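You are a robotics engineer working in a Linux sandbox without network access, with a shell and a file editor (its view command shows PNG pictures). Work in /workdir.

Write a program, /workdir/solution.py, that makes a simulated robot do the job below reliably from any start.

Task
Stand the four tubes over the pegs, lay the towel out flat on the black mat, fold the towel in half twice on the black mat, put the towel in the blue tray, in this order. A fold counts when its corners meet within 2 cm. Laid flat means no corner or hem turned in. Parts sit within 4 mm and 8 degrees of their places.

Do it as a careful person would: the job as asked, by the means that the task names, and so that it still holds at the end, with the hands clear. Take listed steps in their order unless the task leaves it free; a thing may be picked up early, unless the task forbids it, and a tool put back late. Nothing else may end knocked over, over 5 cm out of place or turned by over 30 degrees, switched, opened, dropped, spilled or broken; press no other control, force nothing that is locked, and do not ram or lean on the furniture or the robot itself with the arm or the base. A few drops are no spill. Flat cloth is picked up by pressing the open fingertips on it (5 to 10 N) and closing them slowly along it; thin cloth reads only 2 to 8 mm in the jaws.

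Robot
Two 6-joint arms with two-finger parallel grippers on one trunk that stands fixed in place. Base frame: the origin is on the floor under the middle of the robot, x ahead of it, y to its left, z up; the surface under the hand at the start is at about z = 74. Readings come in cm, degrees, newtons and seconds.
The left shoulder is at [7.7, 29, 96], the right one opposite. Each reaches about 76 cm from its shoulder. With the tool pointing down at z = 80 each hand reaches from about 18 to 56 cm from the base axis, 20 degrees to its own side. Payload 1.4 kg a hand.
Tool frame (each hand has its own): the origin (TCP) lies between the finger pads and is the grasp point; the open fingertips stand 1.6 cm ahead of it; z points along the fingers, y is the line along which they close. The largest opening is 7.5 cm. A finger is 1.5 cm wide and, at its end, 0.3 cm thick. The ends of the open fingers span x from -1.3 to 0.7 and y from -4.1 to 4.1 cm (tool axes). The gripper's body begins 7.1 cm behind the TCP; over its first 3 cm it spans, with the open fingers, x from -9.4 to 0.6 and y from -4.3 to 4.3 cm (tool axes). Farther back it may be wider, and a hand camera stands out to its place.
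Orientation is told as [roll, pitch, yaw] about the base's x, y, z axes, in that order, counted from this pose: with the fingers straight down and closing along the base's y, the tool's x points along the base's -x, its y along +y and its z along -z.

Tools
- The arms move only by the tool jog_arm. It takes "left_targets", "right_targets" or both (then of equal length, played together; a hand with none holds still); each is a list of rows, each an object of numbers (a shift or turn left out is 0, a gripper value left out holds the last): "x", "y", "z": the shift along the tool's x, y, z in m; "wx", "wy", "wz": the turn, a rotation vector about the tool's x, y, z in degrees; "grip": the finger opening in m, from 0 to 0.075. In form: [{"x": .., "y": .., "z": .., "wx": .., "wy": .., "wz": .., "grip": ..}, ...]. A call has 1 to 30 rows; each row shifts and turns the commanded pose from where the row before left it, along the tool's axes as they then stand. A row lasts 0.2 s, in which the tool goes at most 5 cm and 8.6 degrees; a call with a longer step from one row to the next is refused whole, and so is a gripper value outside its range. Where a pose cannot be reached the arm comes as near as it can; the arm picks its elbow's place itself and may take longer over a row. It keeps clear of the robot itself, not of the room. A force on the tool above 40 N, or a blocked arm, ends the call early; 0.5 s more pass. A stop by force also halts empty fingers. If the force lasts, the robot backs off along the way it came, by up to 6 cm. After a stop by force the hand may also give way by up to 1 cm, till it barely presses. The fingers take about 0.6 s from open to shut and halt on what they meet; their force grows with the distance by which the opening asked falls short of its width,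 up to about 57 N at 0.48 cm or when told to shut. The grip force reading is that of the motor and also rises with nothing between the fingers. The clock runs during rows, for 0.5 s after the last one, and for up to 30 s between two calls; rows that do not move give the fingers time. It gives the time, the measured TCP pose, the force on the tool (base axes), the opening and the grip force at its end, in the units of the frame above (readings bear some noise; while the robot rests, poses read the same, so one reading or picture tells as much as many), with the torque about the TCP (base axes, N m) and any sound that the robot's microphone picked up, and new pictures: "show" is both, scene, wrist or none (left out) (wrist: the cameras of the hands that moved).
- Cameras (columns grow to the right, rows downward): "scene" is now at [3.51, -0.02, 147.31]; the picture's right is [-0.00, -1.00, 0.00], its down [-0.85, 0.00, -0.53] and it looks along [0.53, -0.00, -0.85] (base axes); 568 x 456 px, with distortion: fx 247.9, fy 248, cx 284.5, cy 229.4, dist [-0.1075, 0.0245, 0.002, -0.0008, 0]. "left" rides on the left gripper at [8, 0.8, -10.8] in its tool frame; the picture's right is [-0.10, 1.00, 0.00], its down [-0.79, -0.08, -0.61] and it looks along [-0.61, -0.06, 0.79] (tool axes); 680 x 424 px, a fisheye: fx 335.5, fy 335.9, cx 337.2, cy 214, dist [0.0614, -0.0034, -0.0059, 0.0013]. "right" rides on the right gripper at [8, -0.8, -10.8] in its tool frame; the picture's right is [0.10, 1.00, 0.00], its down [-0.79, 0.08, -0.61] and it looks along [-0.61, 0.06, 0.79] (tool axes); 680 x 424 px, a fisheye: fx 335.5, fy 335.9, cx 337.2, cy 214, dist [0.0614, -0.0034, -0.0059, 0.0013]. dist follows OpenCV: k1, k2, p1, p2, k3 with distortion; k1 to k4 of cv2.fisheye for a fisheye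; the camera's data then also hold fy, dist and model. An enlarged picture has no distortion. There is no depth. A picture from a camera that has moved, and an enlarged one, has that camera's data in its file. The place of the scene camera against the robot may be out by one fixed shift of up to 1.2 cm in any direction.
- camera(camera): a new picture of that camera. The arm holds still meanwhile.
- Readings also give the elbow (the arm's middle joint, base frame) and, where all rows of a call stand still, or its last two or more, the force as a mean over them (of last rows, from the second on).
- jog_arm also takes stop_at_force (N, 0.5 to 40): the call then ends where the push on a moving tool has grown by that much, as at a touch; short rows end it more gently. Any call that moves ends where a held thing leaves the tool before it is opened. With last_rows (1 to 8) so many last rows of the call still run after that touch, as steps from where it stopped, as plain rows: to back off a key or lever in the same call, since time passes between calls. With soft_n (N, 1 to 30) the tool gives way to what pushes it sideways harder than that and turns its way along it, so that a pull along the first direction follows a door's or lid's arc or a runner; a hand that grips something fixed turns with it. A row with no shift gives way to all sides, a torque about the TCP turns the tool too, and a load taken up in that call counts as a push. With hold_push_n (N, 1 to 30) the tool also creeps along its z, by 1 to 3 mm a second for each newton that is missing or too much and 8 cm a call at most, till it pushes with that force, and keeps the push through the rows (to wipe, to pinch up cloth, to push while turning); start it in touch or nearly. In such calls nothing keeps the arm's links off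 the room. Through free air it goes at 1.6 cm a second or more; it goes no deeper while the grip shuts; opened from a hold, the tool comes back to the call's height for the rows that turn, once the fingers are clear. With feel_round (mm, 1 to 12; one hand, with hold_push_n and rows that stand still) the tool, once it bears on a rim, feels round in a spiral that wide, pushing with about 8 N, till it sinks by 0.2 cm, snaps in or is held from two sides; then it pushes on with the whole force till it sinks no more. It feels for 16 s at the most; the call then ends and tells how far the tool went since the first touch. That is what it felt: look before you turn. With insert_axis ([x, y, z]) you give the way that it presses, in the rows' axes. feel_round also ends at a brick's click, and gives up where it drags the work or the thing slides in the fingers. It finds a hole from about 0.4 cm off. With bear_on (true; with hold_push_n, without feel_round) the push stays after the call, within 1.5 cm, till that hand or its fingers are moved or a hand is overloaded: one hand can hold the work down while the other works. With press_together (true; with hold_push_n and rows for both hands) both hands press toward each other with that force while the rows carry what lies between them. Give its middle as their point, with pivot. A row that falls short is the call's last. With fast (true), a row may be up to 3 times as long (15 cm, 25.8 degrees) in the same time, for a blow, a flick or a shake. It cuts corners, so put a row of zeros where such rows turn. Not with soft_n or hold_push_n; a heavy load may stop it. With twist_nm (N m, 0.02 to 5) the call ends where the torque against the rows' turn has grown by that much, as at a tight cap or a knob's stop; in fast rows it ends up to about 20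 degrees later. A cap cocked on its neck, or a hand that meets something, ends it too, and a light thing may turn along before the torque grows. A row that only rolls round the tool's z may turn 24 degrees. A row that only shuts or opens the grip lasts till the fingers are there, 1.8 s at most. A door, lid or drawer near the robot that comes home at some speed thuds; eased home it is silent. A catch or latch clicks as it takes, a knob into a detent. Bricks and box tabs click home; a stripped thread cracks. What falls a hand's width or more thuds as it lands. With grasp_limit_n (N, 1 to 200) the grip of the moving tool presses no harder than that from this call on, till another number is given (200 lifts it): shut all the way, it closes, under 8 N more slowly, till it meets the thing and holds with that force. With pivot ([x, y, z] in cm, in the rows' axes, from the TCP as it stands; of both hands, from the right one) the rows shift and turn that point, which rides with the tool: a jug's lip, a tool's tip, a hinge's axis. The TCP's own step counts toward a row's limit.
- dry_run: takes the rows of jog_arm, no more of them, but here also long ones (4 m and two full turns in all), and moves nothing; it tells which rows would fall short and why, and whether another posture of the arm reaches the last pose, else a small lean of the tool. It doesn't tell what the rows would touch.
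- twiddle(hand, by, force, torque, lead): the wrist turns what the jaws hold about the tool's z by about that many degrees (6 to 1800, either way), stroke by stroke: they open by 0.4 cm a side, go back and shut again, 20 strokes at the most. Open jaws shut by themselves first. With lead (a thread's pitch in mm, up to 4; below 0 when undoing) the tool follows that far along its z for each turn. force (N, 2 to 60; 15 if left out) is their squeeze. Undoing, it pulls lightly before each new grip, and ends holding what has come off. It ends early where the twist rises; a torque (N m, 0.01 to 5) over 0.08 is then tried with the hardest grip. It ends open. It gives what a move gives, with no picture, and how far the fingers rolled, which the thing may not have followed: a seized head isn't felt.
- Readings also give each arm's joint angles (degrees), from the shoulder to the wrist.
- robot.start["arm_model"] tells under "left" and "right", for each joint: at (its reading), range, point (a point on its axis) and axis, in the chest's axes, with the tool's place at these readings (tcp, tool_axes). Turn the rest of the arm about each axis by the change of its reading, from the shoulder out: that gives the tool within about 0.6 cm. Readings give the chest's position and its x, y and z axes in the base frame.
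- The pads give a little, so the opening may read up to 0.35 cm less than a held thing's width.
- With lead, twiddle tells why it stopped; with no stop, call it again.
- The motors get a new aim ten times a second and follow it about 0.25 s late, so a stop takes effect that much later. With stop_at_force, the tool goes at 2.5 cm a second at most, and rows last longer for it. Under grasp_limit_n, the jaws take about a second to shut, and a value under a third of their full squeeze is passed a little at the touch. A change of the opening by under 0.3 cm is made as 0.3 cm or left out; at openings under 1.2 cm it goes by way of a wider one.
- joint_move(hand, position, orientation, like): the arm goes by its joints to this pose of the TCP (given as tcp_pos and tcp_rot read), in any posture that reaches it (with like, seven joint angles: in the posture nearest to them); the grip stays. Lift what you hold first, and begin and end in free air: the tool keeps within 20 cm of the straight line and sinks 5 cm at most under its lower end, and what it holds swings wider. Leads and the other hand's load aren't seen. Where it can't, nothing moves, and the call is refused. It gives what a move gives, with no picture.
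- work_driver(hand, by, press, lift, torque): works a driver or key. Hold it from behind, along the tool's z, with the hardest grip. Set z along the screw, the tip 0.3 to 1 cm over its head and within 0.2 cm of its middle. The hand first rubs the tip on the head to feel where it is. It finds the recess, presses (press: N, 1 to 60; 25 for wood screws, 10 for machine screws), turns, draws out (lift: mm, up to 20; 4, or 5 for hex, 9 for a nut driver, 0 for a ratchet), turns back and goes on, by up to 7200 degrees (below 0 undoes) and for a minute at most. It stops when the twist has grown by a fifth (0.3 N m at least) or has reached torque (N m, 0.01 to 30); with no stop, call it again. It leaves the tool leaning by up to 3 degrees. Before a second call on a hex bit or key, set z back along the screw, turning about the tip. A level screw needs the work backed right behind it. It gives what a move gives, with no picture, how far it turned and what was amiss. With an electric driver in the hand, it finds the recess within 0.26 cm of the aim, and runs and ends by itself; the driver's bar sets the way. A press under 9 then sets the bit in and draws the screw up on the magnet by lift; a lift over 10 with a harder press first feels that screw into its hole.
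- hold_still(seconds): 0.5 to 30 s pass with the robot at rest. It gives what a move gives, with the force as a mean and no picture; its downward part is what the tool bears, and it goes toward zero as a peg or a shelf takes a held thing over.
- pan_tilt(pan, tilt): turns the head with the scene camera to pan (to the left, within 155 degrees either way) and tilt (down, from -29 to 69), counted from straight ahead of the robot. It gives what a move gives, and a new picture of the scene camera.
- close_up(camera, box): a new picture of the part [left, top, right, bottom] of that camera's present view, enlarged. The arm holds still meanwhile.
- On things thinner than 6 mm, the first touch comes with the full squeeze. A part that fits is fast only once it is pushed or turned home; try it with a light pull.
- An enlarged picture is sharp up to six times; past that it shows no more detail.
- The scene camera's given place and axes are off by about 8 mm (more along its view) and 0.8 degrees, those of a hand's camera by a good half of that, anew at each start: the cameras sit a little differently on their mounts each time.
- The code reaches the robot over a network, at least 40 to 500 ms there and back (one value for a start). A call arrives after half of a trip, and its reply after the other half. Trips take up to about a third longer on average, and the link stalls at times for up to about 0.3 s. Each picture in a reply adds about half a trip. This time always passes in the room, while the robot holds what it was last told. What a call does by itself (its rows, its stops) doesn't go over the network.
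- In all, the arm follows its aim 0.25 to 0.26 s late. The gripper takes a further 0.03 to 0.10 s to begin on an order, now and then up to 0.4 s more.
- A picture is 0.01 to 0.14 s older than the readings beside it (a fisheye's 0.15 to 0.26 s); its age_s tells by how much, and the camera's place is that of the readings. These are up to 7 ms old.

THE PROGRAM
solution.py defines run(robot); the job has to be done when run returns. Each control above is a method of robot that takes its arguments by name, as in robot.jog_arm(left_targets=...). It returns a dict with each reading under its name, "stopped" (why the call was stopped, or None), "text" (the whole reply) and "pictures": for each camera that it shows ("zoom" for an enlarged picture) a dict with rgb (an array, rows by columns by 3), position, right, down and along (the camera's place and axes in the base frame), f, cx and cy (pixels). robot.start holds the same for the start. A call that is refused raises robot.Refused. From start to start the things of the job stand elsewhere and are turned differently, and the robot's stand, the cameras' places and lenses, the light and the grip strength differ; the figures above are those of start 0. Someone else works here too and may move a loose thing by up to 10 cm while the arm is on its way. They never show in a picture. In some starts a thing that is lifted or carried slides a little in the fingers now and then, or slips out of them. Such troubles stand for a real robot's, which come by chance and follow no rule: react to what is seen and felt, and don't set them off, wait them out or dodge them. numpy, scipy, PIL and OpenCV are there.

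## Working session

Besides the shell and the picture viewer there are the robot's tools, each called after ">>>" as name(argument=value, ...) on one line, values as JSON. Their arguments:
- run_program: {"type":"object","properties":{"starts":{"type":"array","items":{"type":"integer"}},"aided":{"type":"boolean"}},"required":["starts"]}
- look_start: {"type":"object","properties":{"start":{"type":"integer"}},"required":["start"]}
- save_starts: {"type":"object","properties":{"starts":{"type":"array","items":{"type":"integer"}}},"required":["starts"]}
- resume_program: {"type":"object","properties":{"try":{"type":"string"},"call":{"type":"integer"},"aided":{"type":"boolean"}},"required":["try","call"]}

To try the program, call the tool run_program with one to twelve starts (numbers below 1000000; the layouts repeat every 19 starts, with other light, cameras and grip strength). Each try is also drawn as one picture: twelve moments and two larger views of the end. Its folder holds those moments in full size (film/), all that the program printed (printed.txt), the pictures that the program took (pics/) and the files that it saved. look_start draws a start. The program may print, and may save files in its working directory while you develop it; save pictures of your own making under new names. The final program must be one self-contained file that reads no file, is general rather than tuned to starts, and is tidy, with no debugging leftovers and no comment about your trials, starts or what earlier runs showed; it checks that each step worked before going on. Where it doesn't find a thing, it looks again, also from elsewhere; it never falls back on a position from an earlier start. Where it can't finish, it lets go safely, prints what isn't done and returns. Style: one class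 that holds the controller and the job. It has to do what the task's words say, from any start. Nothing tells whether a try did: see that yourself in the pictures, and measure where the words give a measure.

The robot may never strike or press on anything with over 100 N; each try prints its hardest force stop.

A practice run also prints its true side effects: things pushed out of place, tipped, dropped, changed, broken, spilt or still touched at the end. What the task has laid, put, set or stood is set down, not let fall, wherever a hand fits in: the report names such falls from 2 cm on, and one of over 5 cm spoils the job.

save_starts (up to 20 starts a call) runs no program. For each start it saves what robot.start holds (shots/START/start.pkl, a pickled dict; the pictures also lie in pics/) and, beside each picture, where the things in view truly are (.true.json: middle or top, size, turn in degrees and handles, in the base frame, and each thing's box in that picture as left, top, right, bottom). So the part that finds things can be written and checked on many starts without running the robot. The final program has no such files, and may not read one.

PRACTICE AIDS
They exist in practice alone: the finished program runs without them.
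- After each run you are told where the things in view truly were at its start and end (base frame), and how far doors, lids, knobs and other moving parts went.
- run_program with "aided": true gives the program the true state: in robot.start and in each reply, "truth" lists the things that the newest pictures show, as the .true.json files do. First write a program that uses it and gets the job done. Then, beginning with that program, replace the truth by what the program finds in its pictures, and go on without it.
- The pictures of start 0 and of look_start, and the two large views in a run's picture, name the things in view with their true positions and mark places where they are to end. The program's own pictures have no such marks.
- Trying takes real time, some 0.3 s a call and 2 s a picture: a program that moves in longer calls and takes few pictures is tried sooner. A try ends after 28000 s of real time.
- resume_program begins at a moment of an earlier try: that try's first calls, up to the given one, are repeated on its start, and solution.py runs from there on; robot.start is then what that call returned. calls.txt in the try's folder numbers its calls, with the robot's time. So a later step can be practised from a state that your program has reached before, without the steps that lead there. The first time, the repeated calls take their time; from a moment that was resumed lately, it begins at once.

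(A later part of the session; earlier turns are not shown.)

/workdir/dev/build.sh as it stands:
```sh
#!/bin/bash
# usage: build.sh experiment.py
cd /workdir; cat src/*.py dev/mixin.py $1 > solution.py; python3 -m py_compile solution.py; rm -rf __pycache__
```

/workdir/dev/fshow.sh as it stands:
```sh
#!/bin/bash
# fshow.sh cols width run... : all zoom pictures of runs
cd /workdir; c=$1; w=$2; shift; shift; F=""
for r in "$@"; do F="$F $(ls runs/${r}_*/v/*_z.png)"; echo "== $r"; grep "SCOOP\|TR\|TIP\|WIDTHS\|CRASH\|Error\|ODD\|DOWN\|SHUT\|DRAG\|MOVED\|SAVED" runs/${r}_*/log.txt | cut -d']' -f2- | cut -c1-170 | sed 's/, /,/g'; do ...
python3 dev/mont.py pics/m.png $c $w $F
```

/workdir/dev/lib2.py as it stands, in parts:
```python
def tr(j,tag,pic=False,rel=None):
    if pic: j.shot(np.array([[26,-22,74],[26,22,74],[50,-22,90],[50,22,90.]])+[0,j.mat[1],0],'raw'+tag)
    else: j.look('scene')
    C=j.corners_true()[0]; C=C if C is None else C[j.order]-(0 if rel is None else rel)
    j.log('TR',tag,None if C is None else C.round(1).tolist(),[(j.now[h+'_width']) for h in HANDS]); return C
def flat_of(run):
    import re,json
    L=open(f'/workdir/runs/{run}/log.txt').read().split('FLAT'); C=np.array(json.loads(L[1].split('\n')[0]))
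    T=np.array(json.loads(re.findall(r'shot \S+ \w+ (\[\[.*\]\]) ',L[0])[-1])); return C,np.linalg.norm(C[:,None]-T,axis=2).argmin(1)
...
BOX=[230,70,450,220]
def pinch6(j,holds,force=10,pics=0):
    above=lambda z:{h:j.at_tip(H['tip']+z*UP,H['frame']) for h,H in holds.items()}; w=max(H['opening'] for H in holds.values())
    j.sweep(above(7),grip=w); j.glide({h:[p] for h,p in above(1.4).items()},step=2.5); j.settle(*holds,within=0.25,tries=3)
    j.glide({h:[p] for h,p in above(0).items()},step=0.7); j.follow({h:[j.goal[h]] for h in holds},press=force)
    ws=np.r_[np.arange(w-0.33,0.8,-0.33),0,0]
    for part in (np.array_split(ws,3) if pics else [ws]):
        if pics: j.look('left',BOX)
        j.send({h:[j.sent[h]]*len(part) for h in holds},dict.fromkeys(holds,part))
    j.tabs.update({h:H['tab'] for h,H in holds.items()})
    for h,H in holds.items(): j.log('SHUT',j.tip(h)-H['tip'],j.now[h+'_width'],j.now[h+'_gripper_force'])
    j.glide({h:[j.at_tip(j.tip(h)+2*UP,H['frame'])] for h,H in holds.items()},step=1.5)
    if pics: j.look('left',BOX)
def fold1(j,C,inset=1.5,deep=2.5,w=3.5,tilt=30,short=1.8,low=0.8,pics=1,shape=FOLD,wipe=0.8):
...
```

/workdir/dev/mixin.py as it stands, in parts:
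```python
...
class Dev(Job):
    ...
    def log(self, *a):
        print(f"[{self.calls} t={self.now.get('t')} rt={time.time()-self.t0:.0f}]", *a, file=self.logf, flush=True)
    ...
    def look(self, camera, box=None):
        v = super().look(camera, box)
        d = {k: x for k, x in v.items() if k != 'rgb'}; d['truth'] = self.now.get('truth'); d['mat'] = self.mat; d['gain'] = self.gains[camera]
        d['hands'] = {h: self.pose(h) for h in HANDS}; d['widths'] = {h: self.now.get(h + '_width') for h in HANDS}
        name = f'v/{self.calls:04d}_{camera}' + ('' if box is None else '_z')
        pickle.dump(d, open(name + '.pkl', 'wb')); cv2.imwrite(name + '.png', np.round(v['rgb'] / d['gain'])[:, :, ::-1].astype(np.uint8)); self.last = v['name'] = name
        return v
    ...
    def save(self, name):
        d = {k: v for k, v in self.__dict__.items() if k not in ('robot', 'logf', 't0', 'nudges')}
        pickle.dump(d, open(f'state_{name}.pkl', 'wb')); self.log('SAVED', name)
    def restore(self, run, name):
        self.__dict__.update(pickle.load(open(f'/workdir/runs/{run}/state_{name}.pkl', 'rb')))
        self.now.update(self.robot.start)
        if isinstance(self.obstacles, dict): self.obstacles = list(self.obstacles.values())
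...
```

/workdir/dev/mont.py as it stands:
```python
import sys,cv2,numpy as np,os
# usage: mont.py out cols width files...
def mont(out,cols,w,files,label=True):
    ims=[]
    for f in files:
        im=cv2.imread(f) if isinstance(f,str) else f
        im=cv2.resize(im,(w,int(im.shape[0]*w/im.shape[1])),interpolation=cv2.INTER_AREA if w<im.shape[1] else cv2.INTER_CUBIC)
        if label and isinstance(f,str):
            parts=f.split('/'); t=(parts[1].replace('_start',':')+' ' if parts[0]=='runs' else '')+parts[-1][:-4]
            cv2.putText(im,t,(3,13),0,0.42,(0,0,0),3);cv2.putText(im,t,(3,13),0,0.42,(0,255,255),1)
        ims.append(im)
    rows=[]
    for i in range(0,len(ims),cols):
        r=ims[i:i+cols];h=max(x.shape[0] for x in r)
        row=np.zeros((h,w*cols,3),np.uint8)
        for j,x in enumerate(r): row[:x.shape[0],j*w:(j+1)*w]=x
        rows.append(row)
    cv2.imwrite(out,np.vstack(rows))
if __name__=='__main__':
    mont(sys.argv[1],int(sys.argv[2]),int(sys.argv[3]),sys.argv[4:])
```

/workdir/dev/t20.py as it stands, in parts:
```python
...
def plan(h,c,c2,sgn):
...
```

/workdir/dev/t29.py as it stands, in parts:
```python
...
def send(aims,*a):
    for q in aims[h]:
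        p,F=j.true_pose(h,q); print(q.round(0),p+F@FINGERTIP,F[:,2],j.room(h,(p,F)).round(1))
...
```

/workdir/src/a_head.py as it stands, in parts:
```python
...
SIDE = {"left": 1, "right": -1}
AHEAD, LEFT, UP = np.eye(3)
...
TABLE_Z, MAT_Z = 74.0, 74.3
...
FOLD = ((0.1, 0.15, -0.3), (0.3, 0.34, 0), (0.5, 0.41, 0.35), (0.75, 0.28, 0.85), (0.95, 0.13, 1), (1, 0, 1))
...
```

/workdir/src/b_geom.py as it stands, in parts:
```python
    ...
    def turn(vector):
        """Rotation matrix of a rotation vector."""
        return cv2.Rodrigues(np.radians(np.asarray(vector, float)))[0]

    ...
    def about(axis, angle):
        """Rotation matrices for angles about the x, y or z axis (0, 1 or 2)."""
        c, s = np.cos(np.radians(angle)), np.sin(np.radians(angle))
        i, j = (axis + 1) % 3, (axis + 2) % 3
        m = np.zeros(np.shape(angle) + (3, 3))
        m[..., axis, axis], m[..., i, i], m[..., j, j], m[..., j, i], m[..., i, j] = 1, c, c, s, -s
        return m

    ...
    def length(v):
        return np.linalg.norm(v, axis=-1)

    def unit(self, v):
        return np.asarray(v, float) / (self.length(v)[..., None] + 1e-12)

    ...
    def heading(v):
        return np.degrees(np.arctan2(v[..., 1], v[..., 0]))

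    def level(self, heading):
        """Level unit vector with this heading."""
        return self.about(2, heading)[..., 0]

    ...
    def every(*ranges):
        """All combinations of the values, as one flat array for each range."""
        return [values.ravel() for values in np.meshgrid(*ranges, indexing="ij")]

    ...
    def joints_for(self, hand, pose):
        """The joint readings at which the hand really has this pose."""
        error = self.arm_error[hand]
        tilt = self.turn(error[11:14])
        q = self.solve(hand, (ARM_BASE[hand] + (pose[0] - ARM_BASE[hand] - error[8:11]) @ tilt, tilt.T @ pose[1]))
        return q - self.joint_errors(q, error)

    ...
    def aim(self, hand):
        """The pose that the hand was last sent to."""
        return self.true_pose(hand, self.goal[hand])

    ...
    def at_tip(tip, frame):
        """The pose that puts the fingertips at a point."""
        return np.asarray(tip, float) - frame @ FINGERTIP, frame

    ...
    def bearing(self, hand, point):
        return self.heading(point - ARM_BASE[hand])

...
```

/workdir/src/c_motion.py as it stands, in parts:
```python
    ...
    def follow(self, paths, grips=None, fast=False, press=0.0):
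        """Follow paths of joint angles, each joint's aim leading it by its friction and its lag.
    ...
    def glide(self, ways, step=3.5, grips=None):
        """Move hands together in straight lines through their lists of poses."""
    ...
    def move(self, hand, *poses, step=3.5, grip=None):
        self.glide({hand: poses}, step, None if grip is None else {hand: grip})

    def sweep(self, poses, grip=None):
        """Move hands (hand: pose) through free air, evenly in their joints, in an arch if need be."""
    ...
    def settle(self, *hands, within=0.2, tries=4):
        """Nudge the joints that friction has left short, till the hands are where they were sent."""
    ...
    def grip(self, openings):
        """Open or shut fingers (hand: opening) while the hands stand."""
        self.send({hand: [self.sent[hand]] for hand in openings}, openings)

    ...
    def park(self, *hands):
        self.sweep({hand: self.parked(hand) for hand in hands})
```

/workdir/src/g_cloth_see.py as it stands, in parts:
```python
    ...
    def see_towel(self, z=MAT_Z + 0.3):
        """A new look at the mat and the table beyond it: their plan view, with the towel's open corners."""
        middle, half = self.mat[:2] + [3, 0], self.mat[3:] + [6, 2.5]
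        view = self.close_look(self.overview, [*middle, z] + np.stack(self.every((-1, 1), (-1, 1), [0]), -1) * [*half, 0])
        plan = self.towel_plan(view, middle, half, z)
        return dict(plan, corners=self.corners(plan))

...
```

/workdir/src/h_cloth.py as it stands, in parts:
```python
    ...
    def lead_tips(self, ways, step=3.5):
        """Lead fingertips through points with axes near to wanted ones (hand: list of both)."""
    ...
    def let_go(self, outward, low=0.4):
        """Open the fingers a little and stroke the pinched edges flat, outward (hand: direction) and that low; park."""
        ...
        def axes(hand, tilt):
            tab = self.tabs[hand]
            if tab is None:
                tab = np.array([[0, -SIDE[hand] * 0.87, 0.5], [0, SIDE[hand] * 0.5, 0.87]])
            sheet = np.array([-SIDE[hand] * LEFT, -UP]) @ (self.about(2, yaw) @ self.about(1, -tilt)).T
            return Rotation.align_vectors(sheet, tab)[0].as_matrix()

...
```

View /workdir/pics/m.png

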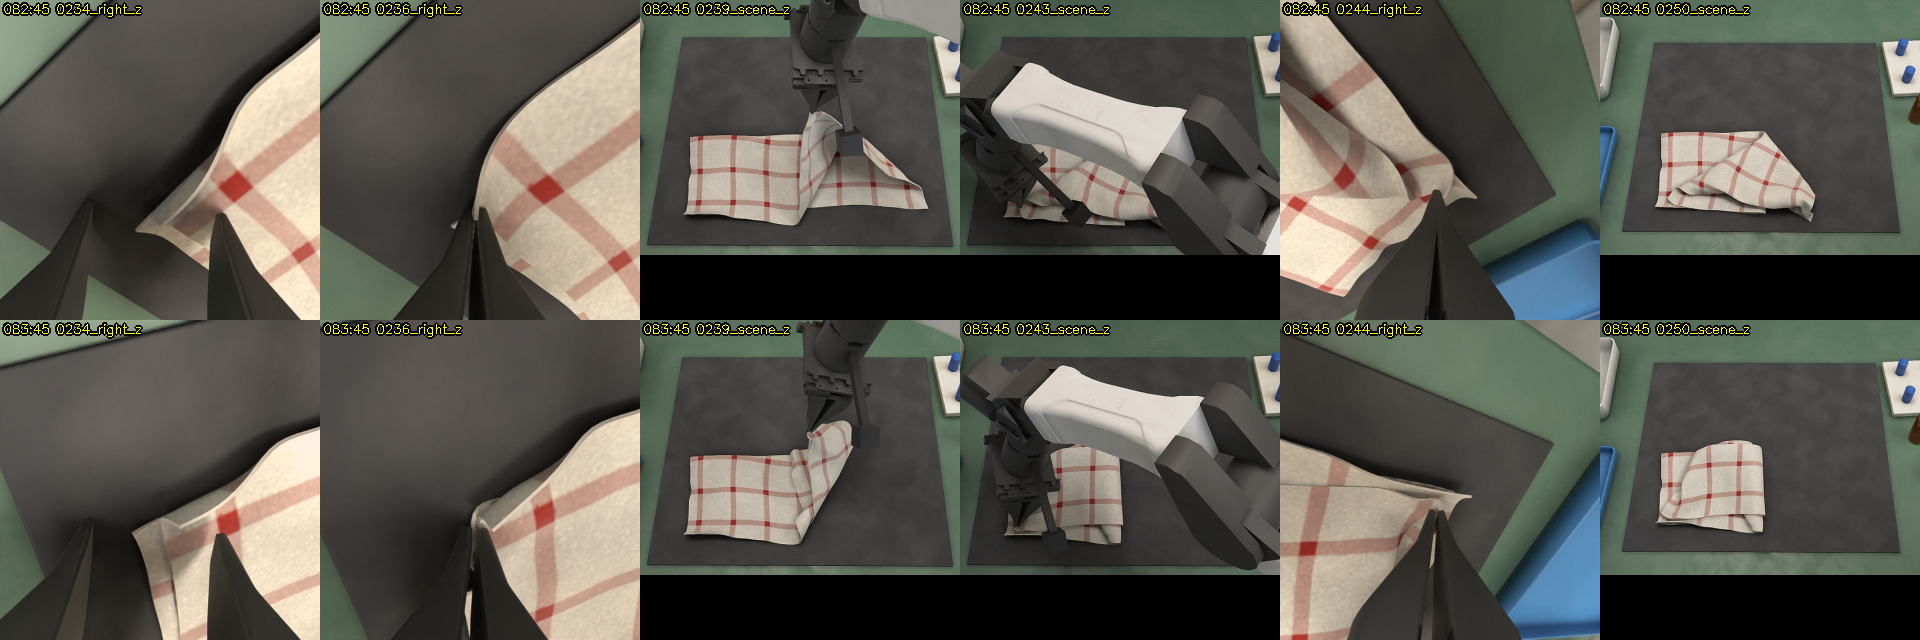

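```bash
cd /workdir; cat >> dev/lib2.py <<'E'
def hold4(j,hand,c,inward,deep,out,dip,leans=(0,-10,10,-20,20,30)):
    flip,lean=j.every((90,-90),leans); hd=j.heading(inward); U=j.level(hd); w=deep+out
    F=j.turn(dip*np.cross(U,UP))@j.axes(hd+flip,lean)
    tip=np.r_[c[:2],MAT_Z+w/2*np.sin(np.radians(dip))]+(deep-w/2)*U
    room=j.room(hand,j.at_tip(tip,F)); i=np.argmin(0.3*np.abs(lean)-5*j.level(hd+flip)@j.level(j.bearing(hand,c))+40*np.maximum(0.8-room,0))
    j.log('SCOOP',hand,flip[i],lean[i],room[i].round(1))
    return dict(tip=tip,frame=F[i],room=room[i],opening=w,inward=U,tab=None)
def probe2(j,h,H,force=8):
    pinch6(j,{h:H},force); j.look(h,BOX); j.move(h,j.at_tip(j.tip(h)+3*UP+H['inward'],H['frame'])); j.look(h,BOX); tr(j,'lift',0,j.tip(h))
    j.move(h,j.at_tip(H['tip']+1.2*UP+H['inward'],H['frame']),step=1.5); j.grip({h:2.5}); j.look(h,BOX); j.move(h,j.at_tip(j.tip(h)+8*UP,H['frame'])); j.park(h)
E
cat dev/lib2.py > dev/e36.py; cat >> dev/e36.py <<'E'
def main(j):
    j.restore('065_start45','fold1'); C,j.order=flat_of('065_start45'); T=tr(j,'start',0,C[1]); T=T+C[1]
    off,deep,dip,a={84:(45,2.6,3,0),85:(45,3.4,3,0),86:(15,2.6,3,0.7)}[j.run_no]
    for h,c,s in (('right',T[1],1),('left',T[0],-1)):
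        probe2(j,h,hold4(j,h,c+a*AHEAD,j.level(s*(90-off)),deep,0.9,dip))
E
dev/build.sh dev/e36.py
```

```text
(no output)
```

>>> resume_program(try="065_start45", call=227, aided=true)

```text
start 45: the program ran to its end; ended at 411 s after 8 calls; force stops 0; side effects: gc cloth is still touched; picture: runs/084_start45/film.png
truly, at the start (base frame, cm): peg drainer middle [55.0, -24.6, 76.5], turned -86.0 degrees; rinsed tube middle [61.5, -34.4, 77.3], turned -159.0 degrees; rinsed tube middle [44.9, -22.8, 77.3], turned 165.0 degrees; rinsed tube middle [37.8, -25.8, 77.3], turned -52.0 degrees; rinsed tube middle [35.7, -33.3, 77.3], turned -124.0 degrees; towel middle [55.4, 40.7, 75.9], its own corners [[50.9, 46.1, 77.2], [50.3, 31.8, 74.5], [63.6, 32.1, 74.5], [62.6, 49.1, 74.8]], 30% lying open; black mat top [43.0, 3.5, 74.3], turned -90.0 degrees; tray top [33.5, 39.2, 74.4], turned -93.0 degrees; blue tray middle [33.5, 39.2, 75.1], turned -93.0 degrees; low tub middle [55.8, 40.6, 76.0], turned -88.0 degrees
truly, at the end (base frame, cm): peg drainer middle [55.0, -24.6, 76.5], turned -86.0 degrees; rinsed tube middle [61.5, -34.4, 77.3], turned -159.0 degrees; rinsed tube middle [44.9, -22.8, 77.3], turned 165.0 degrees; rinsed tube middle [37.8, -25.8, 77.3], turned -52.0 degrees; rinsed tube middle [35.7, -33.3, 77.3], turned -124.0 degrees; towel middle [35.1, 2.9, 74.6], its own corners [[31.1, -13.4, 75.0], [29.1, 19.2, 74.8], [28.8, 19.6, 75.8], [31.1, -12.0, 76.4]], 54% lying open; black mat top [43.0, 3.5, 74.3], turned -90.0 degrees; tray top [33.5, 39.2, 74.4], turned -93.0 degrees; blue tray middle [33.5, 39.2, 75.1], turned -93.0 degrees; low tub middle [55.8, 40.6, 76.0], turned -88.0 degrees
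CRASH Blocked('stopped in row 8 (right hand): the held thing left the tool; the comman
```

>>> resume_program(try="065_start45", call=227, aided=true)

```text
start 45: the program ran to its end; ended at 458 s after 36 calls; force stops 0; side effects: none; picture: runs/085_start45/film.png
truly, at the start (base frame, cm): peg drainer middle [55.0, -24.6, 76.5], turned -86.0 degrees; rinsed tube middle [61.5, -34.4, 77.3], turned -159.0 degrees; rinsed tube middle [44.9, -22.8, 77.3], turned 165.0 degrees; rinsed tube middle [37.8, -25.8, 77.3], turned -52.0 degrees; rinsed tube middle [35.7, -33.3, 77.3], turned -124.0 degrees; towel middle [55.4, 40.7, 75.9], its own corners [[50.9, 46.1, 77.2], [50.3, 31.8, 74.5], [63.6, 32.1, 74.5], [62.6, 49.1, 74.8]], 30% lying open; black mat top [43.0, 3.5, 74.3], turned -90.0 degrees; tray top [33.5, 39.2, 74.4], turned -93.0 degrees; blue tray middle [33.5, 39.2, 75.1], turned -93.0 degrees; low tub middle [55.8, 40.6, 76.0], turned -88.0 degrees
truly, at the end (base frame, cm): peg drainer middle [55.0, -24.6, 76.5], turned -86.0 degrees; rinsed tube middle [61.5, -34.4, 77.3], turned -159.0 degrees; rinsed tube middle [44.9, -22.8, 77.3], turned 165.0 degrees; rinsed tube middle [37.8, -25.8, 77.3], turned -52.0 degrees; rinsed tube middle [35.7, -33.3, 77.3], turned -124.0 degrees; towel middle [34.2, 3.7, 74.7], its own corners [[29.6, -13.6, 75.2], [28.9, 19.4, 74.7], [28.4, 20.1, 76.2], [28.9, -12.0, 76.4]], 54% lying open; black mat top [43.0, 3.5, 74.3], turned -90.0 degrees; tray top [33.5, 39.2, 74.4], turned -93.0 degrees; blue tray middle [33.5, 39.2, 75.1], turned -93.0 degrees; low tub middle [55.8, 40.6, 76.0], turned -88.0 degrees
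```

>>> resume_program(try="065_start45", call=227, aided=true)

```text
start 45: the program ran to its end; ended at 411 s after 8 calls; force stops 0; side effects: gc cloth is still touched; picture: runs/086_start45/film.png
truly, at the start (base frame, cm): peg drainer middle [55.0, -24.6, 76.5], turned -86.0 degrees; rinsed tube middle [61.5, -34.4, 77.3], turned -159.0 degrees; rinsed tube middle [44.9, -22.8, 77.3], turned 165.0 degrees; rinsed tube middle [37.8, -25.8, 77.3], turned -52.0 degrees; rinsed tube middle [35.7, -33.3, 77.3], turned -124.0 degrees; towel middle [55.4, 40.7, 75.9], its own corners [[50.9, 46.1, 77.2], [50.3, 31.8, 74.5], [63.6, 32.1, 74.5], [62.6, 49.1, 74.8]], 30% lying open; black mat top [43.0, 3.5, 74.3], turned -90.0 degrees; tray top [33.5, 39.2, 74.4], turned -93.0 degrees; blue tray middle [33.5, 39.2, 75.1], turned -93.0 degrees; low tub middle [55.8, 40.6, 76.0], turned -88.0 degrees
truly, at the end (base frame, cm): peg drainer middle [55.0, -24.6, 76.5], turned -86.0 degrees; rinsed tube middle [61.5, -34.4, 77.3], turned -159.0 degrees; rinsed tube middle [44.9, -22.8, 77.3], turned 165.0 degrees; rinsed tube middle [37.8, -25.8, 77.3], turned -52.0 degrees; rinsed tube middle [35.7, -33.3, 77.3], turned -124.0 degrees; towel middle [35.0, 2.8, 74.6], its own corners [[30.6, -13.5, 75.4], [29.1, 19.2, 74.7], [28.5, 19.6, 75.5], [30.5, -12.5, 76.4]], 53% lying open; black mat top [43.0, 3.5, 74.3], turned -90.0 degrees; tray top [33.5, 39.2, 74.4], turned -93.0 degrees; blue tray middle [33.5, 39.2, 75.1], turned -93.0 degrees; low tub middle [55.8, 40.6, 76.0], turned -88.0 degrees
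CRASH Blocked('stopped in row 6 (right hand): the held thing left the tool; the comman
```

```bash
cd /workdir; dev/fshow.sh 6 320 084 085 086
```

```text
== 084
 TR start [[-0.3,33.3,0.6],[0.6,-0.4,0.6],[-0.6,33.7,1.6],[-0.0,0.8,1.8]] [1.5,1.52]
 SCOOP right -90 0 2.9
 ODD jog_arm {'stopped': 'stopped in row 8 (right hand): the held thing left the tool; the commanded pose is now the measured one','stopped in row 8 (right hand)': 'the 
 CRASH Traceback (most recent call last):
== 085
 TR start [[-0.3,33.3,0.6],[0.6,-0.4,0.6],[-0.6,33.7,1.6],[-0.0,0.8,1.8]] [1.5,1.52]
 SCOOP right -90 0 2.8
 SHUT [ 0.33  0.66 -0.37] 0.2 59.7
 TR lift [[-2.9,30.6,-5.1],[-0.1,-0.1,0.9],[-3.5,31.0,-4.1],[-0.0,1.6,2.7]] [1.5,0.2]
 SCOOP left 90 0 3.4
 SHUT [ 0.36 -0.46 -0.27] 0.26 21.2
 TR lift [[-0.0,0.2,0.7],[-1.9,-31.0,-4.4],[-0.0,0.2,2.3],[-2.6,-29.4,-3.2]] [0.26,2.5]
== 086
 TR start [[-0.3,33.3,0.6],[0.6,-0.4,0.6],[-0.6,33.7,1.6],[-0.0,0.8,1.8]] [1.5,1.52]
 SCOOP right -90 0 2.5
 ODD jog_arm {'stopped': 'stopped in row 6 (right hand): the held thing left the tool; the commanded pose is now the measured one','stopped in row 6 (right hand)': 'the 
 CRASH Traceback (most recent call last):ls: cannot access 'runs/084_*/v/*_z.png': No such file or directory
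ls: cannot access 'runs/086_*/v/*_z.png': No such file or directory
```

View /workdir/pics/m.png

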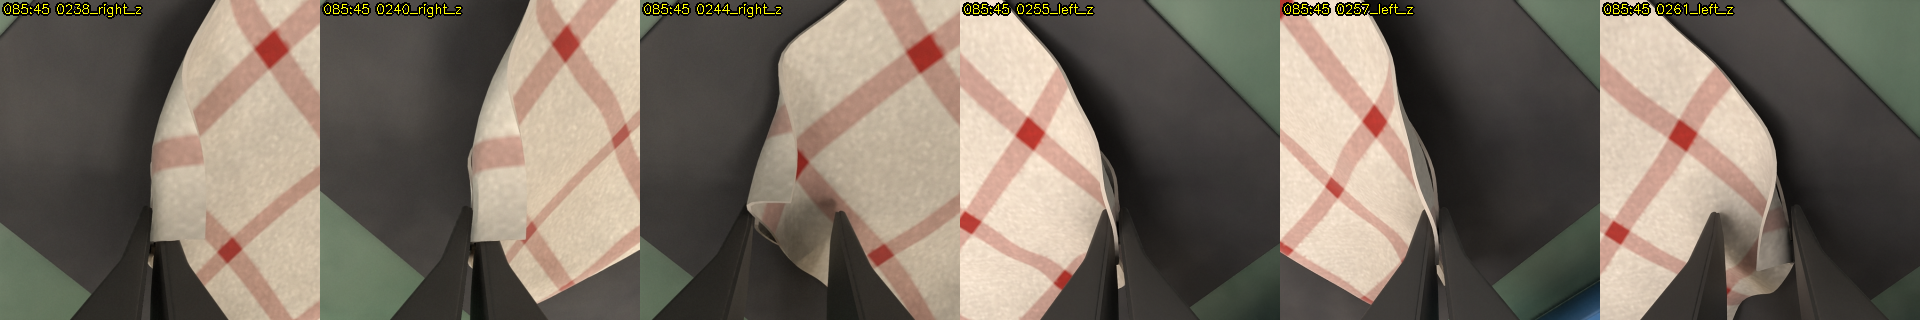

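```bash
cd /workdir; python3 - <<'E'
s=open('dev/lib2.py').read()
s=s.replace("""        j.send({h:[j.sent[h]]*len(part) for h in holds},dict.fromkeys(holds,part))
""","""        try: j.send({h:[j.sent[h]]*len(part) for h in holds},dict.fromkeys(holds,part))
        except Blocked: j.log('SHUT alarm'); j.grip(dict.fromkeys(holds,part[-1]))
""")
s+='''
def ridge(j,h,spot,inward,deep=2.5):
    H=hold4(j,h,spot,inward,deep,1.0,1.5)
    above=lambda z:j.at_tip(H['tip']+z*UP,H['frame'])
    j.sweep({h:above(7)},grip=H['opening']); j.move(h,above(1.4),step=2.5); j.settle(h,within=0.25,tries=3); j.move(h,above(0),step=0.7); j.follow({h:[j.goal[h]]},press=10)
    ws=np.r_[np.arange(H['opening']-0.33,0.8,-0.33),0,0]
    try: j.send({h:[j.sent[h]]*len(ws)},{h:ws})
    except Blocked: j.log('SHUT alarm'); j.grip({h:0})
    j.log('SHUT',j.tip(h)-H['tip'],j.now[h+'_width']); p=j.tip(h); p[2]=MAT_Z
    j.move(h,j.at_tip(p+0.5*UP,H['frame']),step=1); j.grip({h:3}); j.move(h,j.at_tip(p+4*UP,H['frame']),step=2); j.look(h,BOX); j.move(h,j.at_tip(p+8*UP,H['frame'])); j.park(h)
def fold2(j,h,start,end,a=3,deep=3.3,bulge=5,short=2.6,tilt=10,wipe=1.0,dip=2,pics=1):
    along=j.unit(end-start); ahead=np.cross(UP,along)*SIDE[h]
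    H=hold4(j,h,start+a*ahead,along,deep,1.0,dip,leans=(10,0,20,30)); pinch6(j,{h:H},8,0); j.look(h,BOX); tr(j,'lift',0,j.tip(h))
    way=end+a*ahead-short*along-H['tip']; way[2]=0; L=j.length(way)
    P=[(H['tip']+s*way+max(z*L,1.4)*UP+bulge*np.interp(s,[0,.3,.75,1],[0,1,1,0])*ahead,j.turn(t*tilt*np.cross(UP,along))@H['frame']) for s,z,t in FOLD]
    j.lead_tips({h:P},2); j.settle(h); j.log('TIP',j.tip(h)-end); tr(j,'end',0,end); j.look(h,BOX)
    j.grip({h:1.5}); tr(j,'open',0,end); j.look(h,BOX)
    j.let_go({h:along},wipe); tr(j,'wiped',0,end); j.see_towel(tag='fold2')
'''
open('dev/lib2.py','w').write(s)
E
cat dev/lib2.py > dev/e37.py; cat >> dev/e37.py <<'E'
def main(j):
    j.restore('065_start45','flat'); C,j.order=flat_of('065_start45'); tr(j,'start',0,C)
    ridge(j,'right',C[1]+3*j.unit(C[3]-C[1]),j.unit(C[0]-C[1])); tr(j,'ridge',0,C); j.see_towel()
    fold1(j,C,pics=0,short=2.3,wipe=0.5); j.save('fold1')
    fold2(j,'right',C[1],C[0]); j.save('fold2')
E
dev/build.sh dev/e37.py
```

```text
(no output)
```

>>> resume_program(try="065_start45", call=205, aided=true)

```text
start 45: the program ran to its end; ended at 457 s after 58 calls; force stops 0; side effects: none; picture: runs/087_start45/film.png
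truly, at the start (base frame, cm): peg drainer middle [55.0, -24.6, 76.5], turned -86.0 degrees; rinsed tube middle [61.5, -34.4, 77.3], turned -159.0 degrees; rinsed tube middle [44.9, -22.8, 77.3], turned 165.0 degrees; rinsed tube middle [37.8, -25.8, 77.3], turned -52.0 degrees; rinsed tube middle [35.7, -33.3, 77.3], turned -124.0 degrees; towel middle [55.4, 40.7, 75.9], its own corners [[50.9, 46.1, 77.2], [50.3, 31.8, 74.5], [63.6, 32.1, 74.5], [62.6, 49.1, 74.8]], 30% lying open; black mat top [43.0, 3.5, 74.3], turned -90.0 degrees; tray top [33.5, 39.2, 74.4], turned -93.0 degrees; blue tray middle [33.5, 39.2, 75.1], turned -93.0 degrees; low tub middle [55.8, 40.6, 76.0], turned -88.0 degrees
truly, at the end (base frame, cm): peg drainer middle [55.0, -24.6, 76.5], turned -86.0 degrees; rinsed tube middle [61.5, -34.4, 77.3], turned -159.0 degrees; rinsed tube middle [44.9, -22.8, 77.3], turned 165.0 degrees; rinsed tube middle [37.8, -25.8, 77.3], turned -52.0 degrees; rinsed tube middle [35.7, -33.3, 77.3], turned -124.0 degrees; towel middle [35.8, 11.6, 74.9], its own corners [[30.1, 21.4, 75.2], [28.7, 17.0, 75.0], [28.7, 16.7, 75.2], [31.9, 21.1, 76.0]], 28% lying open; black mat top [43.0, 3.5, 74.3], turned -90.0 degrees; tray top [33.5, 39.2, 74.4], turned -93.0 degrees; blue tray middle [33.5, 39.2, 75.1], turned -93.0 degrees; low tub middle [55.8, 40.6, 76.0], turned -88.0 degrees
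```

```bash
cd /workdir; dev/fshow.sh 4 440 087
```

```text
== 087
 TR start [[-0.3,0.0,1.3],[0.2,-0.2,0.7],[-0.1,0.1,0.1],[0.1,0.5,0.1]] [1.5,1.52]
 SCOOP right -90 0 3.7
 SHUT [-0.43  0.24 -0.37] 0.2
 TR ridge [[-0.8,-2.1,1.3],[-0.4,0.5,0.9],[-1.0,-0.9,0.1],[-1.1,-0.5,0.1]] [1.5,3.0]
 SHUT [-0.51  0.21 -0.23] 0.08 60.2
 SHUT [-1.4  -0.22 -0.37] 0.2 38.0
 TR lift [[-23.6,-2.2,-0.0],[-23.5,-2.5,-0.2],[-0.2,0.3,-0.1],[-0.2,-1.2,1.4]] [0.08,0.18]
 TR end [[-0.8,-2.1,1.3],[-0.3,-0.1,0.9],[2.0,-0.6,1.4],[1.8,0.5,2.8]] [0.06,0.18]
 TIP [array([ 2.35,-1.28, 1.36]),array([2.18,1.38,1.23])] [array([ 0.48, 0.01,-0.88]),array([ 0.26, 0.18,-0.95])]
 TR wiped [[-1.0,-2.2,1.2],[-0.7,-0.3,0.6],[1.2,-0.6,0.1],[0.7,-0.4,1.0]] [1.46,1.48]
 SAVED fold1
 SCOOP right -90 0 3.7
 SHUT [-0.04  0.04 -0.36] 0.32 28.1
 TR lift [[-3.8,29.8,-0.9],[-2.8,-0.9,0.7],[-3.5,29.5,-0.9],[-1.8,0.0,2.0]] [1.46,0.32]
 TIP [ 2.99 -2.67  1.39]
 TR end [[-1.5,-2.2,0.8],[0.2,-3.8,1.4],[-1.4,-2.5,1.0],[0.9,-2.9,2.9]] [1.46,0.32]
 TR open [[-1.5,-2.2,0.8],[-0.4,-3.5,2.4],[-1.4,-2.5,1.0],[0.8,-3.4,3.5]] [1.46,1.52]
 TR wiped [[-1.5,-2.2,0.7],[-0.0,2.2,0.9],[-1.5,-2.5,0.9],[1.8,1.9,1.7]] [1.46,1.52]
 SAVED fold2
```

View /workdir/pics/m.png

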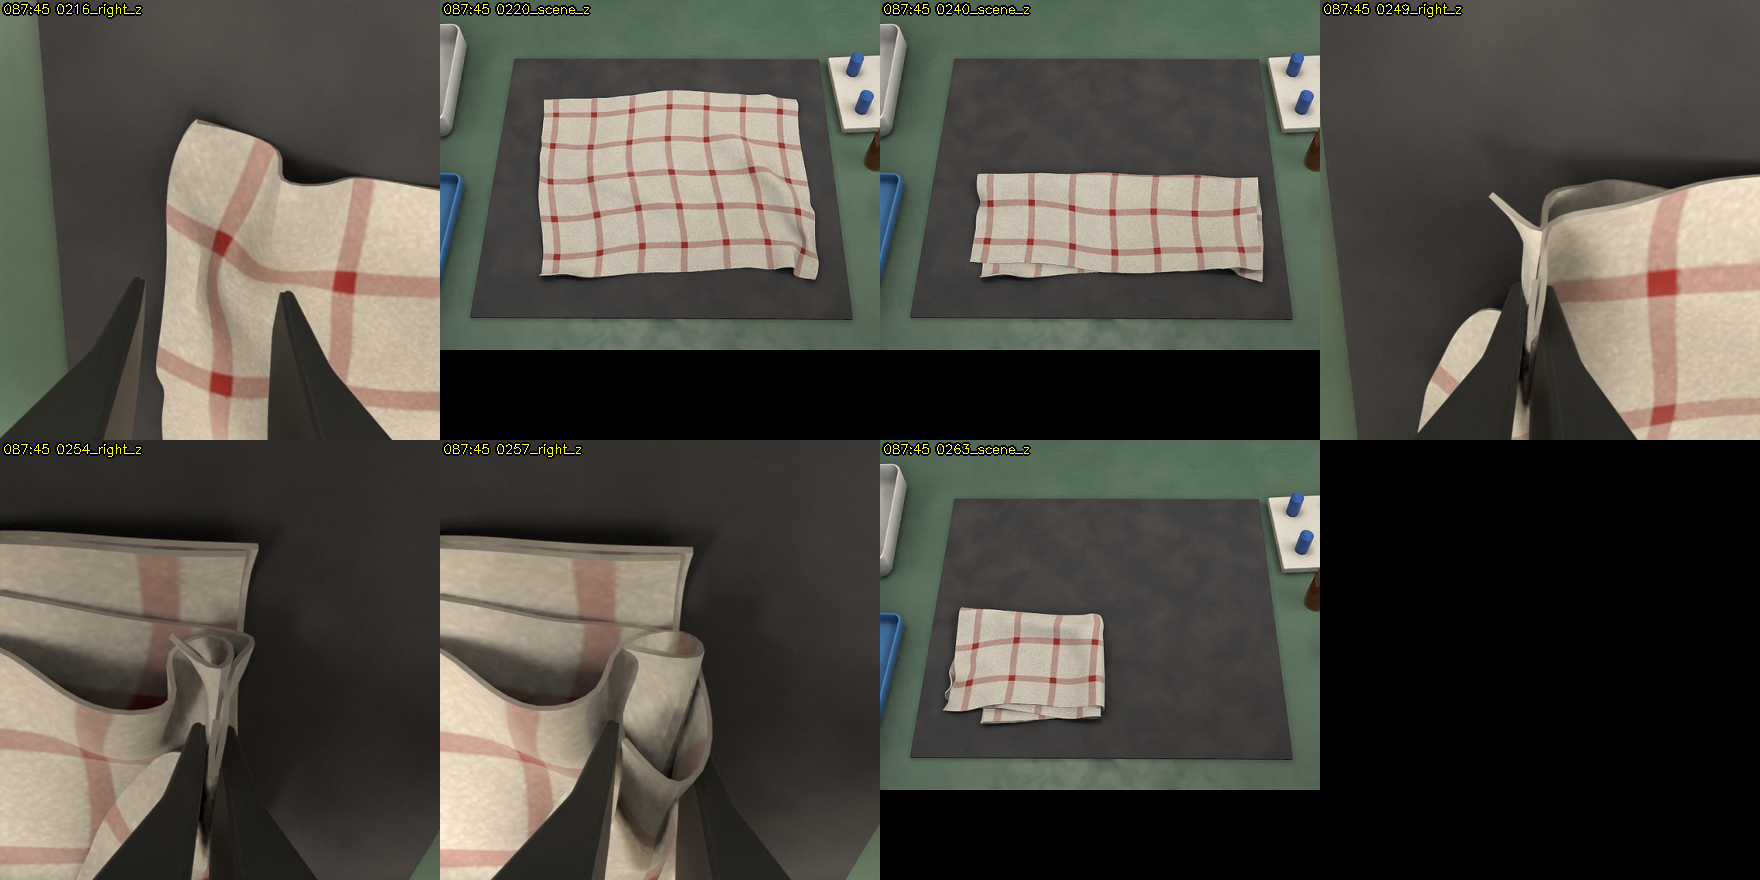

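```bash
cd /workdir; cat >> dev/lib2.py <<'E'
def pinch7(j,holds,force=8,sweep=1.0,lift=2):
    above=lambda z,s=0:{h:j.at_tip(H['tip']+z*UP+s*H['inward'],H['frame']) for h,H in holds.items()}; w=max(H['opening'] for H in holds.values())
    j.sweep(above(7),grip=w); j.glide({h:[p] for h,p in above(1.4).items()},step=2.5); j.settle(*holds,within=0.25,tries=3)
    j.glide({h:[p] for h,p in above(0).items()},step=0.7); j.follow({h:[j.goal[h]] for h in holds},press=force)
    T=lambda h:((j.tip(h)-holds[h]['tip'])@np.c_[holds[h]['inward'],np.cross(UP,holds[h]['inward']),UP]).round(2); a={h:T(h) for h in holds}
    ws=np.r_[np.arange(w-0.33,0.8,-0.33),0,0]
    try: j.follow({h:[j.joints_for(h,above(0,sweep*(w-max(x,0.3))/2)[h]) for x in ws] for h in holds},dict.fromkeys(holds,ws),press=force)
    except Blocked: j.log('SHUT alarm'); j.grip(dict.fromkeys(holds,0))
    j.tabs.update({h:H['tab'] for h,H in holds.items()})
    for h,H in holds.items(): j.log('SHUT',a[h],T(h),(w-.3)/2,j.now[h+'_width'],j.now[h+'_gripper_force'])
    if lift: j.glide({h:[j.at_tip(j.tip(h)+lift*UP,H['frame'])] for h,H in holds.items()},step=1.5)
def creases(j,plan):
    P=plan['grid'][plan['cloth']]; out=[]
    for s in (1,-1):
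        Q=P[P[:,1]*s>(P[:,1]*s).max()-3]; x=np.percentile(Q[:,0],98); Q=P[abs(P[:,0]-x+1.2)<0.4]; out.append(np.r_[x,Q[np.argmax(Q[:,1]*s),1],MAT_Z])
    return out
def cone(j,h,a,b,ref,elev=25,yaw=0,inset=1.2,deep=2.4,slack=0.5,step=2,pics=1,short=2.4,stages=((20,40,60),(80,100),(120,140),(160,180))):
    along=j.unit(b-a); ahead=np.cross(along,UP)*np.sign(along[1]); H=hold4(j,h,a-inset*ahead,along,deep,0.8,2,leans=(20,10,30,0)); pinch7(j,{h:H},lift=0); tr(j,'shut',0,ref)
    s=np.r_[j.tip(h)[:2],MAT_Z]; e=b-inset*ahead-short*along; M=(a+b)/2; R=j.length(s-M)-slack; up=-np.cos(np.radians(elev))*ahead+np.sin(np.radians(elev))*UP
    def at(t):
        c,sn=np.cos(np.radians(t)),np.sin(np.radians(t)); p=(s+e)/2+c*(s-e)/2+sn*(R*up+inset*ahead); p[2]=max(p[2],MAT_Z+1.4)
        return p,j.about(2,yaw*sn*np.sign(along[1]))@H['frame']
    for ts in stages:
        j.lead_tips({h:[at(t) for t in ts]},step)
        if pics: tr(j,str(ts[-1]),1,ref)
    j.settle(h); j.log('TIP',j.tip(h)-e); j.grip({h:1.5}); j.tabs.pop(h); j.move(h,(j.aim(h)[0]+8*UP,j.aim(h)[1])); j.park(h); tr(j,'open',0,ref); j.see_towel()
E
cat dev/lib2.py > dev/e38.py; cat >> dev/e38.py <<'E'
def main(j):
    j.restore('065_start45','fold1'); C,j.order=flat_of('065_start45'); T=tr(j,'start',0,C[0])+C[0]
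    b,a=creases(j,j.see_towel()); j.log('TR',a,b)
    cone(j,'right',a,b,C[0],**{88:dict(elev=25),89:dict(elev=45),90:dict(elev=35,yaw=45)}[j.run_no])
E
dev/build.sh dev/e38.py
```

```text
(no output)
```

>>> resume_program(try="065_start45", call=227, aided=true)

```text
start 45: the program ran to its end; ended at 433 s after 26 calls; force stops 0; side effects: none; picture: runs/088_start45/film.png
truly, at the start (base frame, cm): peg drainer middle [55.0, -24.6, 76.5], turned -86.0 degrees; rinsed tube middle [61.5, -34.4, 77.3], turned -159.0 degrees; rinsed tube middle [44.9, -22.8, 77.3], turned 165.0 degrees; rinsed tube middle [37.8, -25.8, 77.3], turned -52.0 degrees; rinsed tube middle [35.7, -33.3, 77.3], turned -124.0 degrees; towel middle [55.4, 40.7, 75.9], its own corners [[50.9, 46.1, 77.2], [50.3, 31.8, 74.5], [63.6, 32.1, 74.5], [62.6, 49.1, 74.8]], 30% lying open; black mat top [43.0, 3.5, 74.3], turned -90.0 degrees; tray top [33.5, 39.2, 74.4], turned -93.0 degrees; blue tray middle [33.5, 39.2, 75.1], turned -93.0 degrees; low tub middle [55.8, 40.6, 76.0], turned -88.0 degrees
truly, at the end (base frame, cm): peg drainer middle [55.0, -24.6, 76.5], turned -86.0 degrees; rinsed tube middle [61.5, -34.4, 77.3], turned -159.0 degrees; rinsed tube middle [44.9, -22.8, 77.3], turned 165.0 degrees; rinsed tube middle [37.8, -25.8, 77.3], turned -52.0 degrees; rinsed tube middle [35.7, -33.3, 77.3], turned -124.0 degrees; towel middle [35.7, 13.8, 75.1], its own corners [[29.3, 20.6, 75.6], [30.1, 18.5, 74.7], [31.7, 20.4, 74.4], [29.5, 22.8, 74.4]], 29% lying open; black mat top [43.0, 3.5, 74.3], turned -90.0 degrees; tray top [33.5, 39.2, 74.4], turned -93.0 degrees; blue tray middle [33.5, 39.2, 75.1], turned -93.0 degrees; low tub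 middle [55.8, 40.6, 76.0], turned -88.0 degrees
```

>>> resume_program(try="065_start45", call=227, aided=true)

```text
start 45: the program ran to its end; ended at 435 s after 27 calls; force stops 0; side effects: none; picture: runs/089_start45/film.png
truly, at the start (base frame, cm): peg drainer middle [55.0, -24.6, 76.5], turned -86.0 degrees; rinsed tube middle [61.5, -34.4, 77.3], turned -159.0 degrees; rinsed tube middle [44.9, -22.8, 77.3], turned 165.0 degrees; rinsed tube middle [37.8, -25.8, 77.3], turned -52.0 degrees; rinsed tube middle [35.7, -33.3, 77.3], turned -124.0 degrees; towel middle [55.4, 40.7, 75.9], its own corners [[50.9, 46.1, 77.2], [50.3, 31.8, 74.5], [63.6, 32.1, 74.5], [62.6, 49.1, 74.8]], 30% lying open; black mat top [43.0, 3.5, 74.3], turned -90.0 degrees; tray top [33.5, 39.2, 74.4], turned -93.0 degrees; blue tray middle [33.5, 39.2, 75.1], turned -93.0 degrees; low tub middle [55.8, 40.6, 76.0], turned -88.0 degrees
truly, at the end (base frame, cm): peg drainer middle [55.0, -24.6, 76.5], turned -86.0 degrees; rinsed tube middle [61.5, -34.4, 77.3], turned -159.0 degrees; rinsed tube middle [44.9, -22.8, 77.3], turned 165.0 degrees; rinsed tube middle [37.8, -25.8, 77.3], turned -52.0 degrees; rinsed tube middle [35.7, -33.3, 77.3], turned -124.0 degrees; towel middle [35.5, 12.1, 75.0], its own corners [[34.6, 10.4, 75.0], [30.2, 18.4, 74.9], [30.1, 19.0, 75.2], [33.2, 11.2, 76.5]], 25% lying open; black mat top [43.0, 3.5, 74.3], turned -90.0 degrees; tray top [33.5, 39.2, 74.4], turned -93.0 degrees; blue tray middle [33.5, 39.2, 75.1], turned -93.0 degrees; low tub middle [55.8, 40.6, 76.0], turned -88.0 degrees
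```

```bash
cd /workdir; dev/fshow.sh 6 320 088 089
```

```text
== 088
 TR start [[-1.0,0.0,0.6],[-0.1,-33.7,0.6],[-1.3,0.4,1.6],[-0.7,-32.5,1.8]] [1.5,1.52]
 TR [ 41.06 -14.58  74.3 ] [40.76 19.82 74.3 ]
 SCOOP right -90 0 3.9
 SHUT [-0.18  0.24 -0.4 ] [ 0.77 -0.21  0.19] 1.4500000000000002 0.2 60.2
 TR shut [[0.0,-0.8,0.8],[0.8,-34.5,0.5],[-0.4,-0.6,1.6],[0.9,-33.9,2.0]] [1.5,0.2]
 TR 60 [[-0.1,-0.7,0.7],[-3.2,-31.6,1.1],[-0.3,-0.6,1.6],[-3.9,-27.0,0.1]] [1.5,0.2]
 TR 100 [[-0.1,-0.7,0.6],[-9.6,-17.5,2.0],[-0.3,-0.6,1.6],[-9.7,-15.6,1.5]] [1.5,0.2]
 TR 140 [[-0.1,-0.7,0.5],[-7.6,-5.3,2.9],[-0.7,-0.5,1.0],[-7.3,-3.4,2.1]] [1.5,0.2]
 TR 180 [[0.0,-0.7,0.8],[1.6,-4.7,2.5],[1.6,1.2,0.5],[1.3,-4.0,4.0]] [1.5,0.2]
 TIP [0.11 0.   1.27]
 TR open [[-0.1,-0.7,0.4],[-0.9,1.4,1.3],[1.5,1.2,0.1],[-0.6,3.6,0.1]] [1.5,1.52]
== 089
 TR start [[-1.0,0.0,0.6],[-0.1,-33.7,0.6],[-1.3,0.4,1.6],[-0.7,-32.5,1.8]] [1.5,1.52]
 TR [ 41.06 -14.58  74.3 ] [40.76 19.82 74.3 ]
 SCOOP right -90 0 3.9
 SHUT [-0.18  0.32 -0.43] [ 0.74 -0.27  0.18] 1.4500000000000002 0.2 59.9
 TR shut [[0.0,-0.8,0.7],[1.0,-34.5,0.6],[-0.3,-0.6,1.6],[0.0,-33.9,1.9]] [1.5,0.2]
 TR 60 [[0.0,-0.8,0.7],[-2.9,-31.5,5.4],[-0.2,-0.6,1.6],[-4.1,-30.5,4.8]] [1.5,0.2]
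 TR 100 [[0.0,-0.8,0.7],[1.4,-20.6,5.7],[-0.2,-0.6,1.6],[-0.4,-20.8,5.8]] [1.5,0.2]
 TR 140 [[0.0,-0.8,0.6],[3.5,-10.1,0.9],[-0.5,-0.6,1.4],[0.3,-12.1,3.3]] [1.5,0.2]
 TR 180 [[0.1,-0.8,0.8],[6.3,-8.6,0.7],[0.0,-0.2,1.2],[4.7,-8.4,2.3]] [1.5,0.2]
 TIP [0.19 0.21 1.65]
 TR open [[0.0,-0.8,0.6],[4.4,-8.8,0.7],[-0.1,-0.2,0.9],[3.0,-8.0,2.2]] [1.5,1.5]
```

View /workdir/pics/m.png

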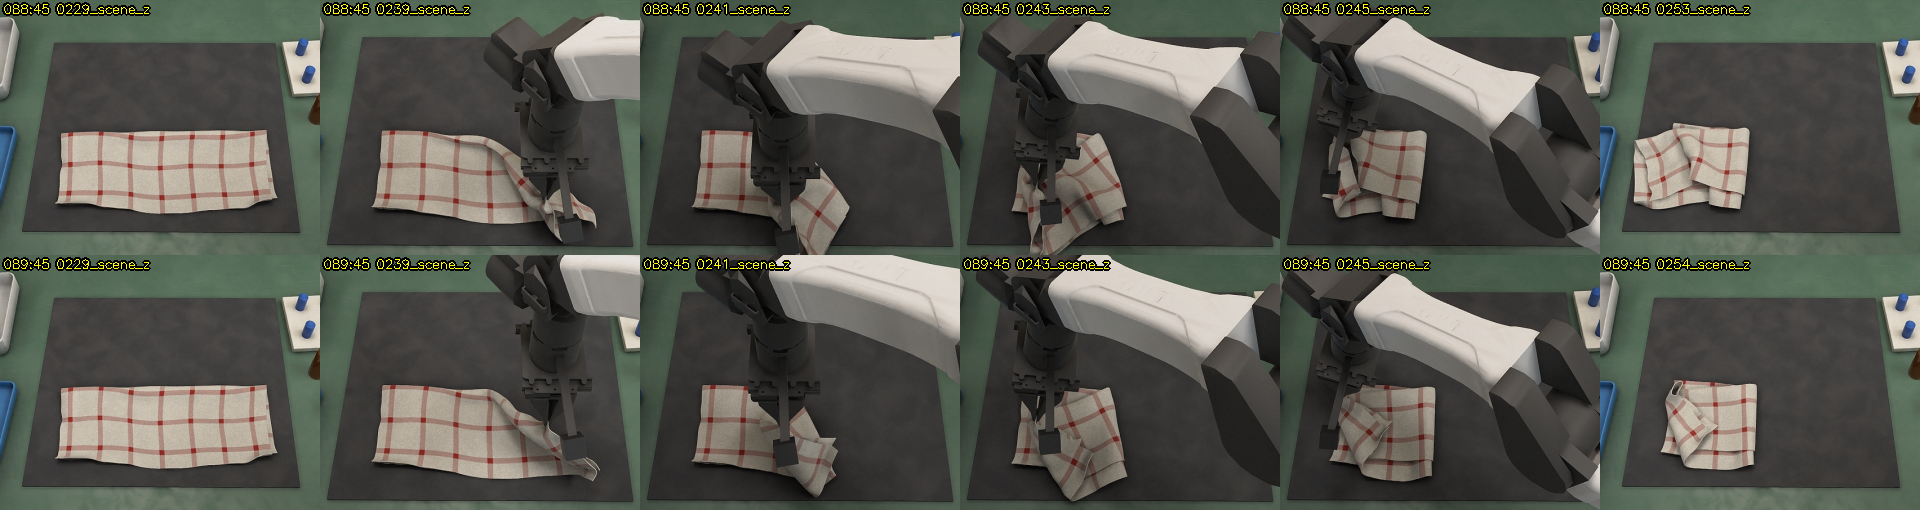

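```bash
cd /workdir; cat dev/lib2.py > dev/e36.py; cat >> dev/e36.py <<'E'
def main(j):
    j.restore('065_start45','fold1'); C,j.order=flat_of('065_start45'); T=tr(j,'start',0,C[1]); T=T+C[1]
    deep,dip,a,f={90:(3.3,3,3.2,10),91:(3.3,5,3.2,10),92:(3.3,1.5,3.2,14)}[j.run_no]
    for h,c,s in (('right',T[1],1),('left',T[0],-1)):
        H=hold4(j,h,c+a*AHEAD,j.level(s*90),deep,0.8,dip); pinch6(j,{h:H},f,h=='left' and 0); j.look(h,BOX); j.move(h,j.at_tip(j.tip(h)+3*UP+H['inward'],H['frame'])); j.look(h,BOX); tr(j,'lift',0,j.tip(h))
        j.move(h,j.at_tip(H['tip']+1.2*UP+H['inward'],H['frame']),step=1.5); j.grip({h:2.5}); j.move(h,j.at_tip(j.tip(h)+8*UP,H['frame'])); j.park(h)
E
dev/build.sh dev/e36.py
```

```text
(no output)
```

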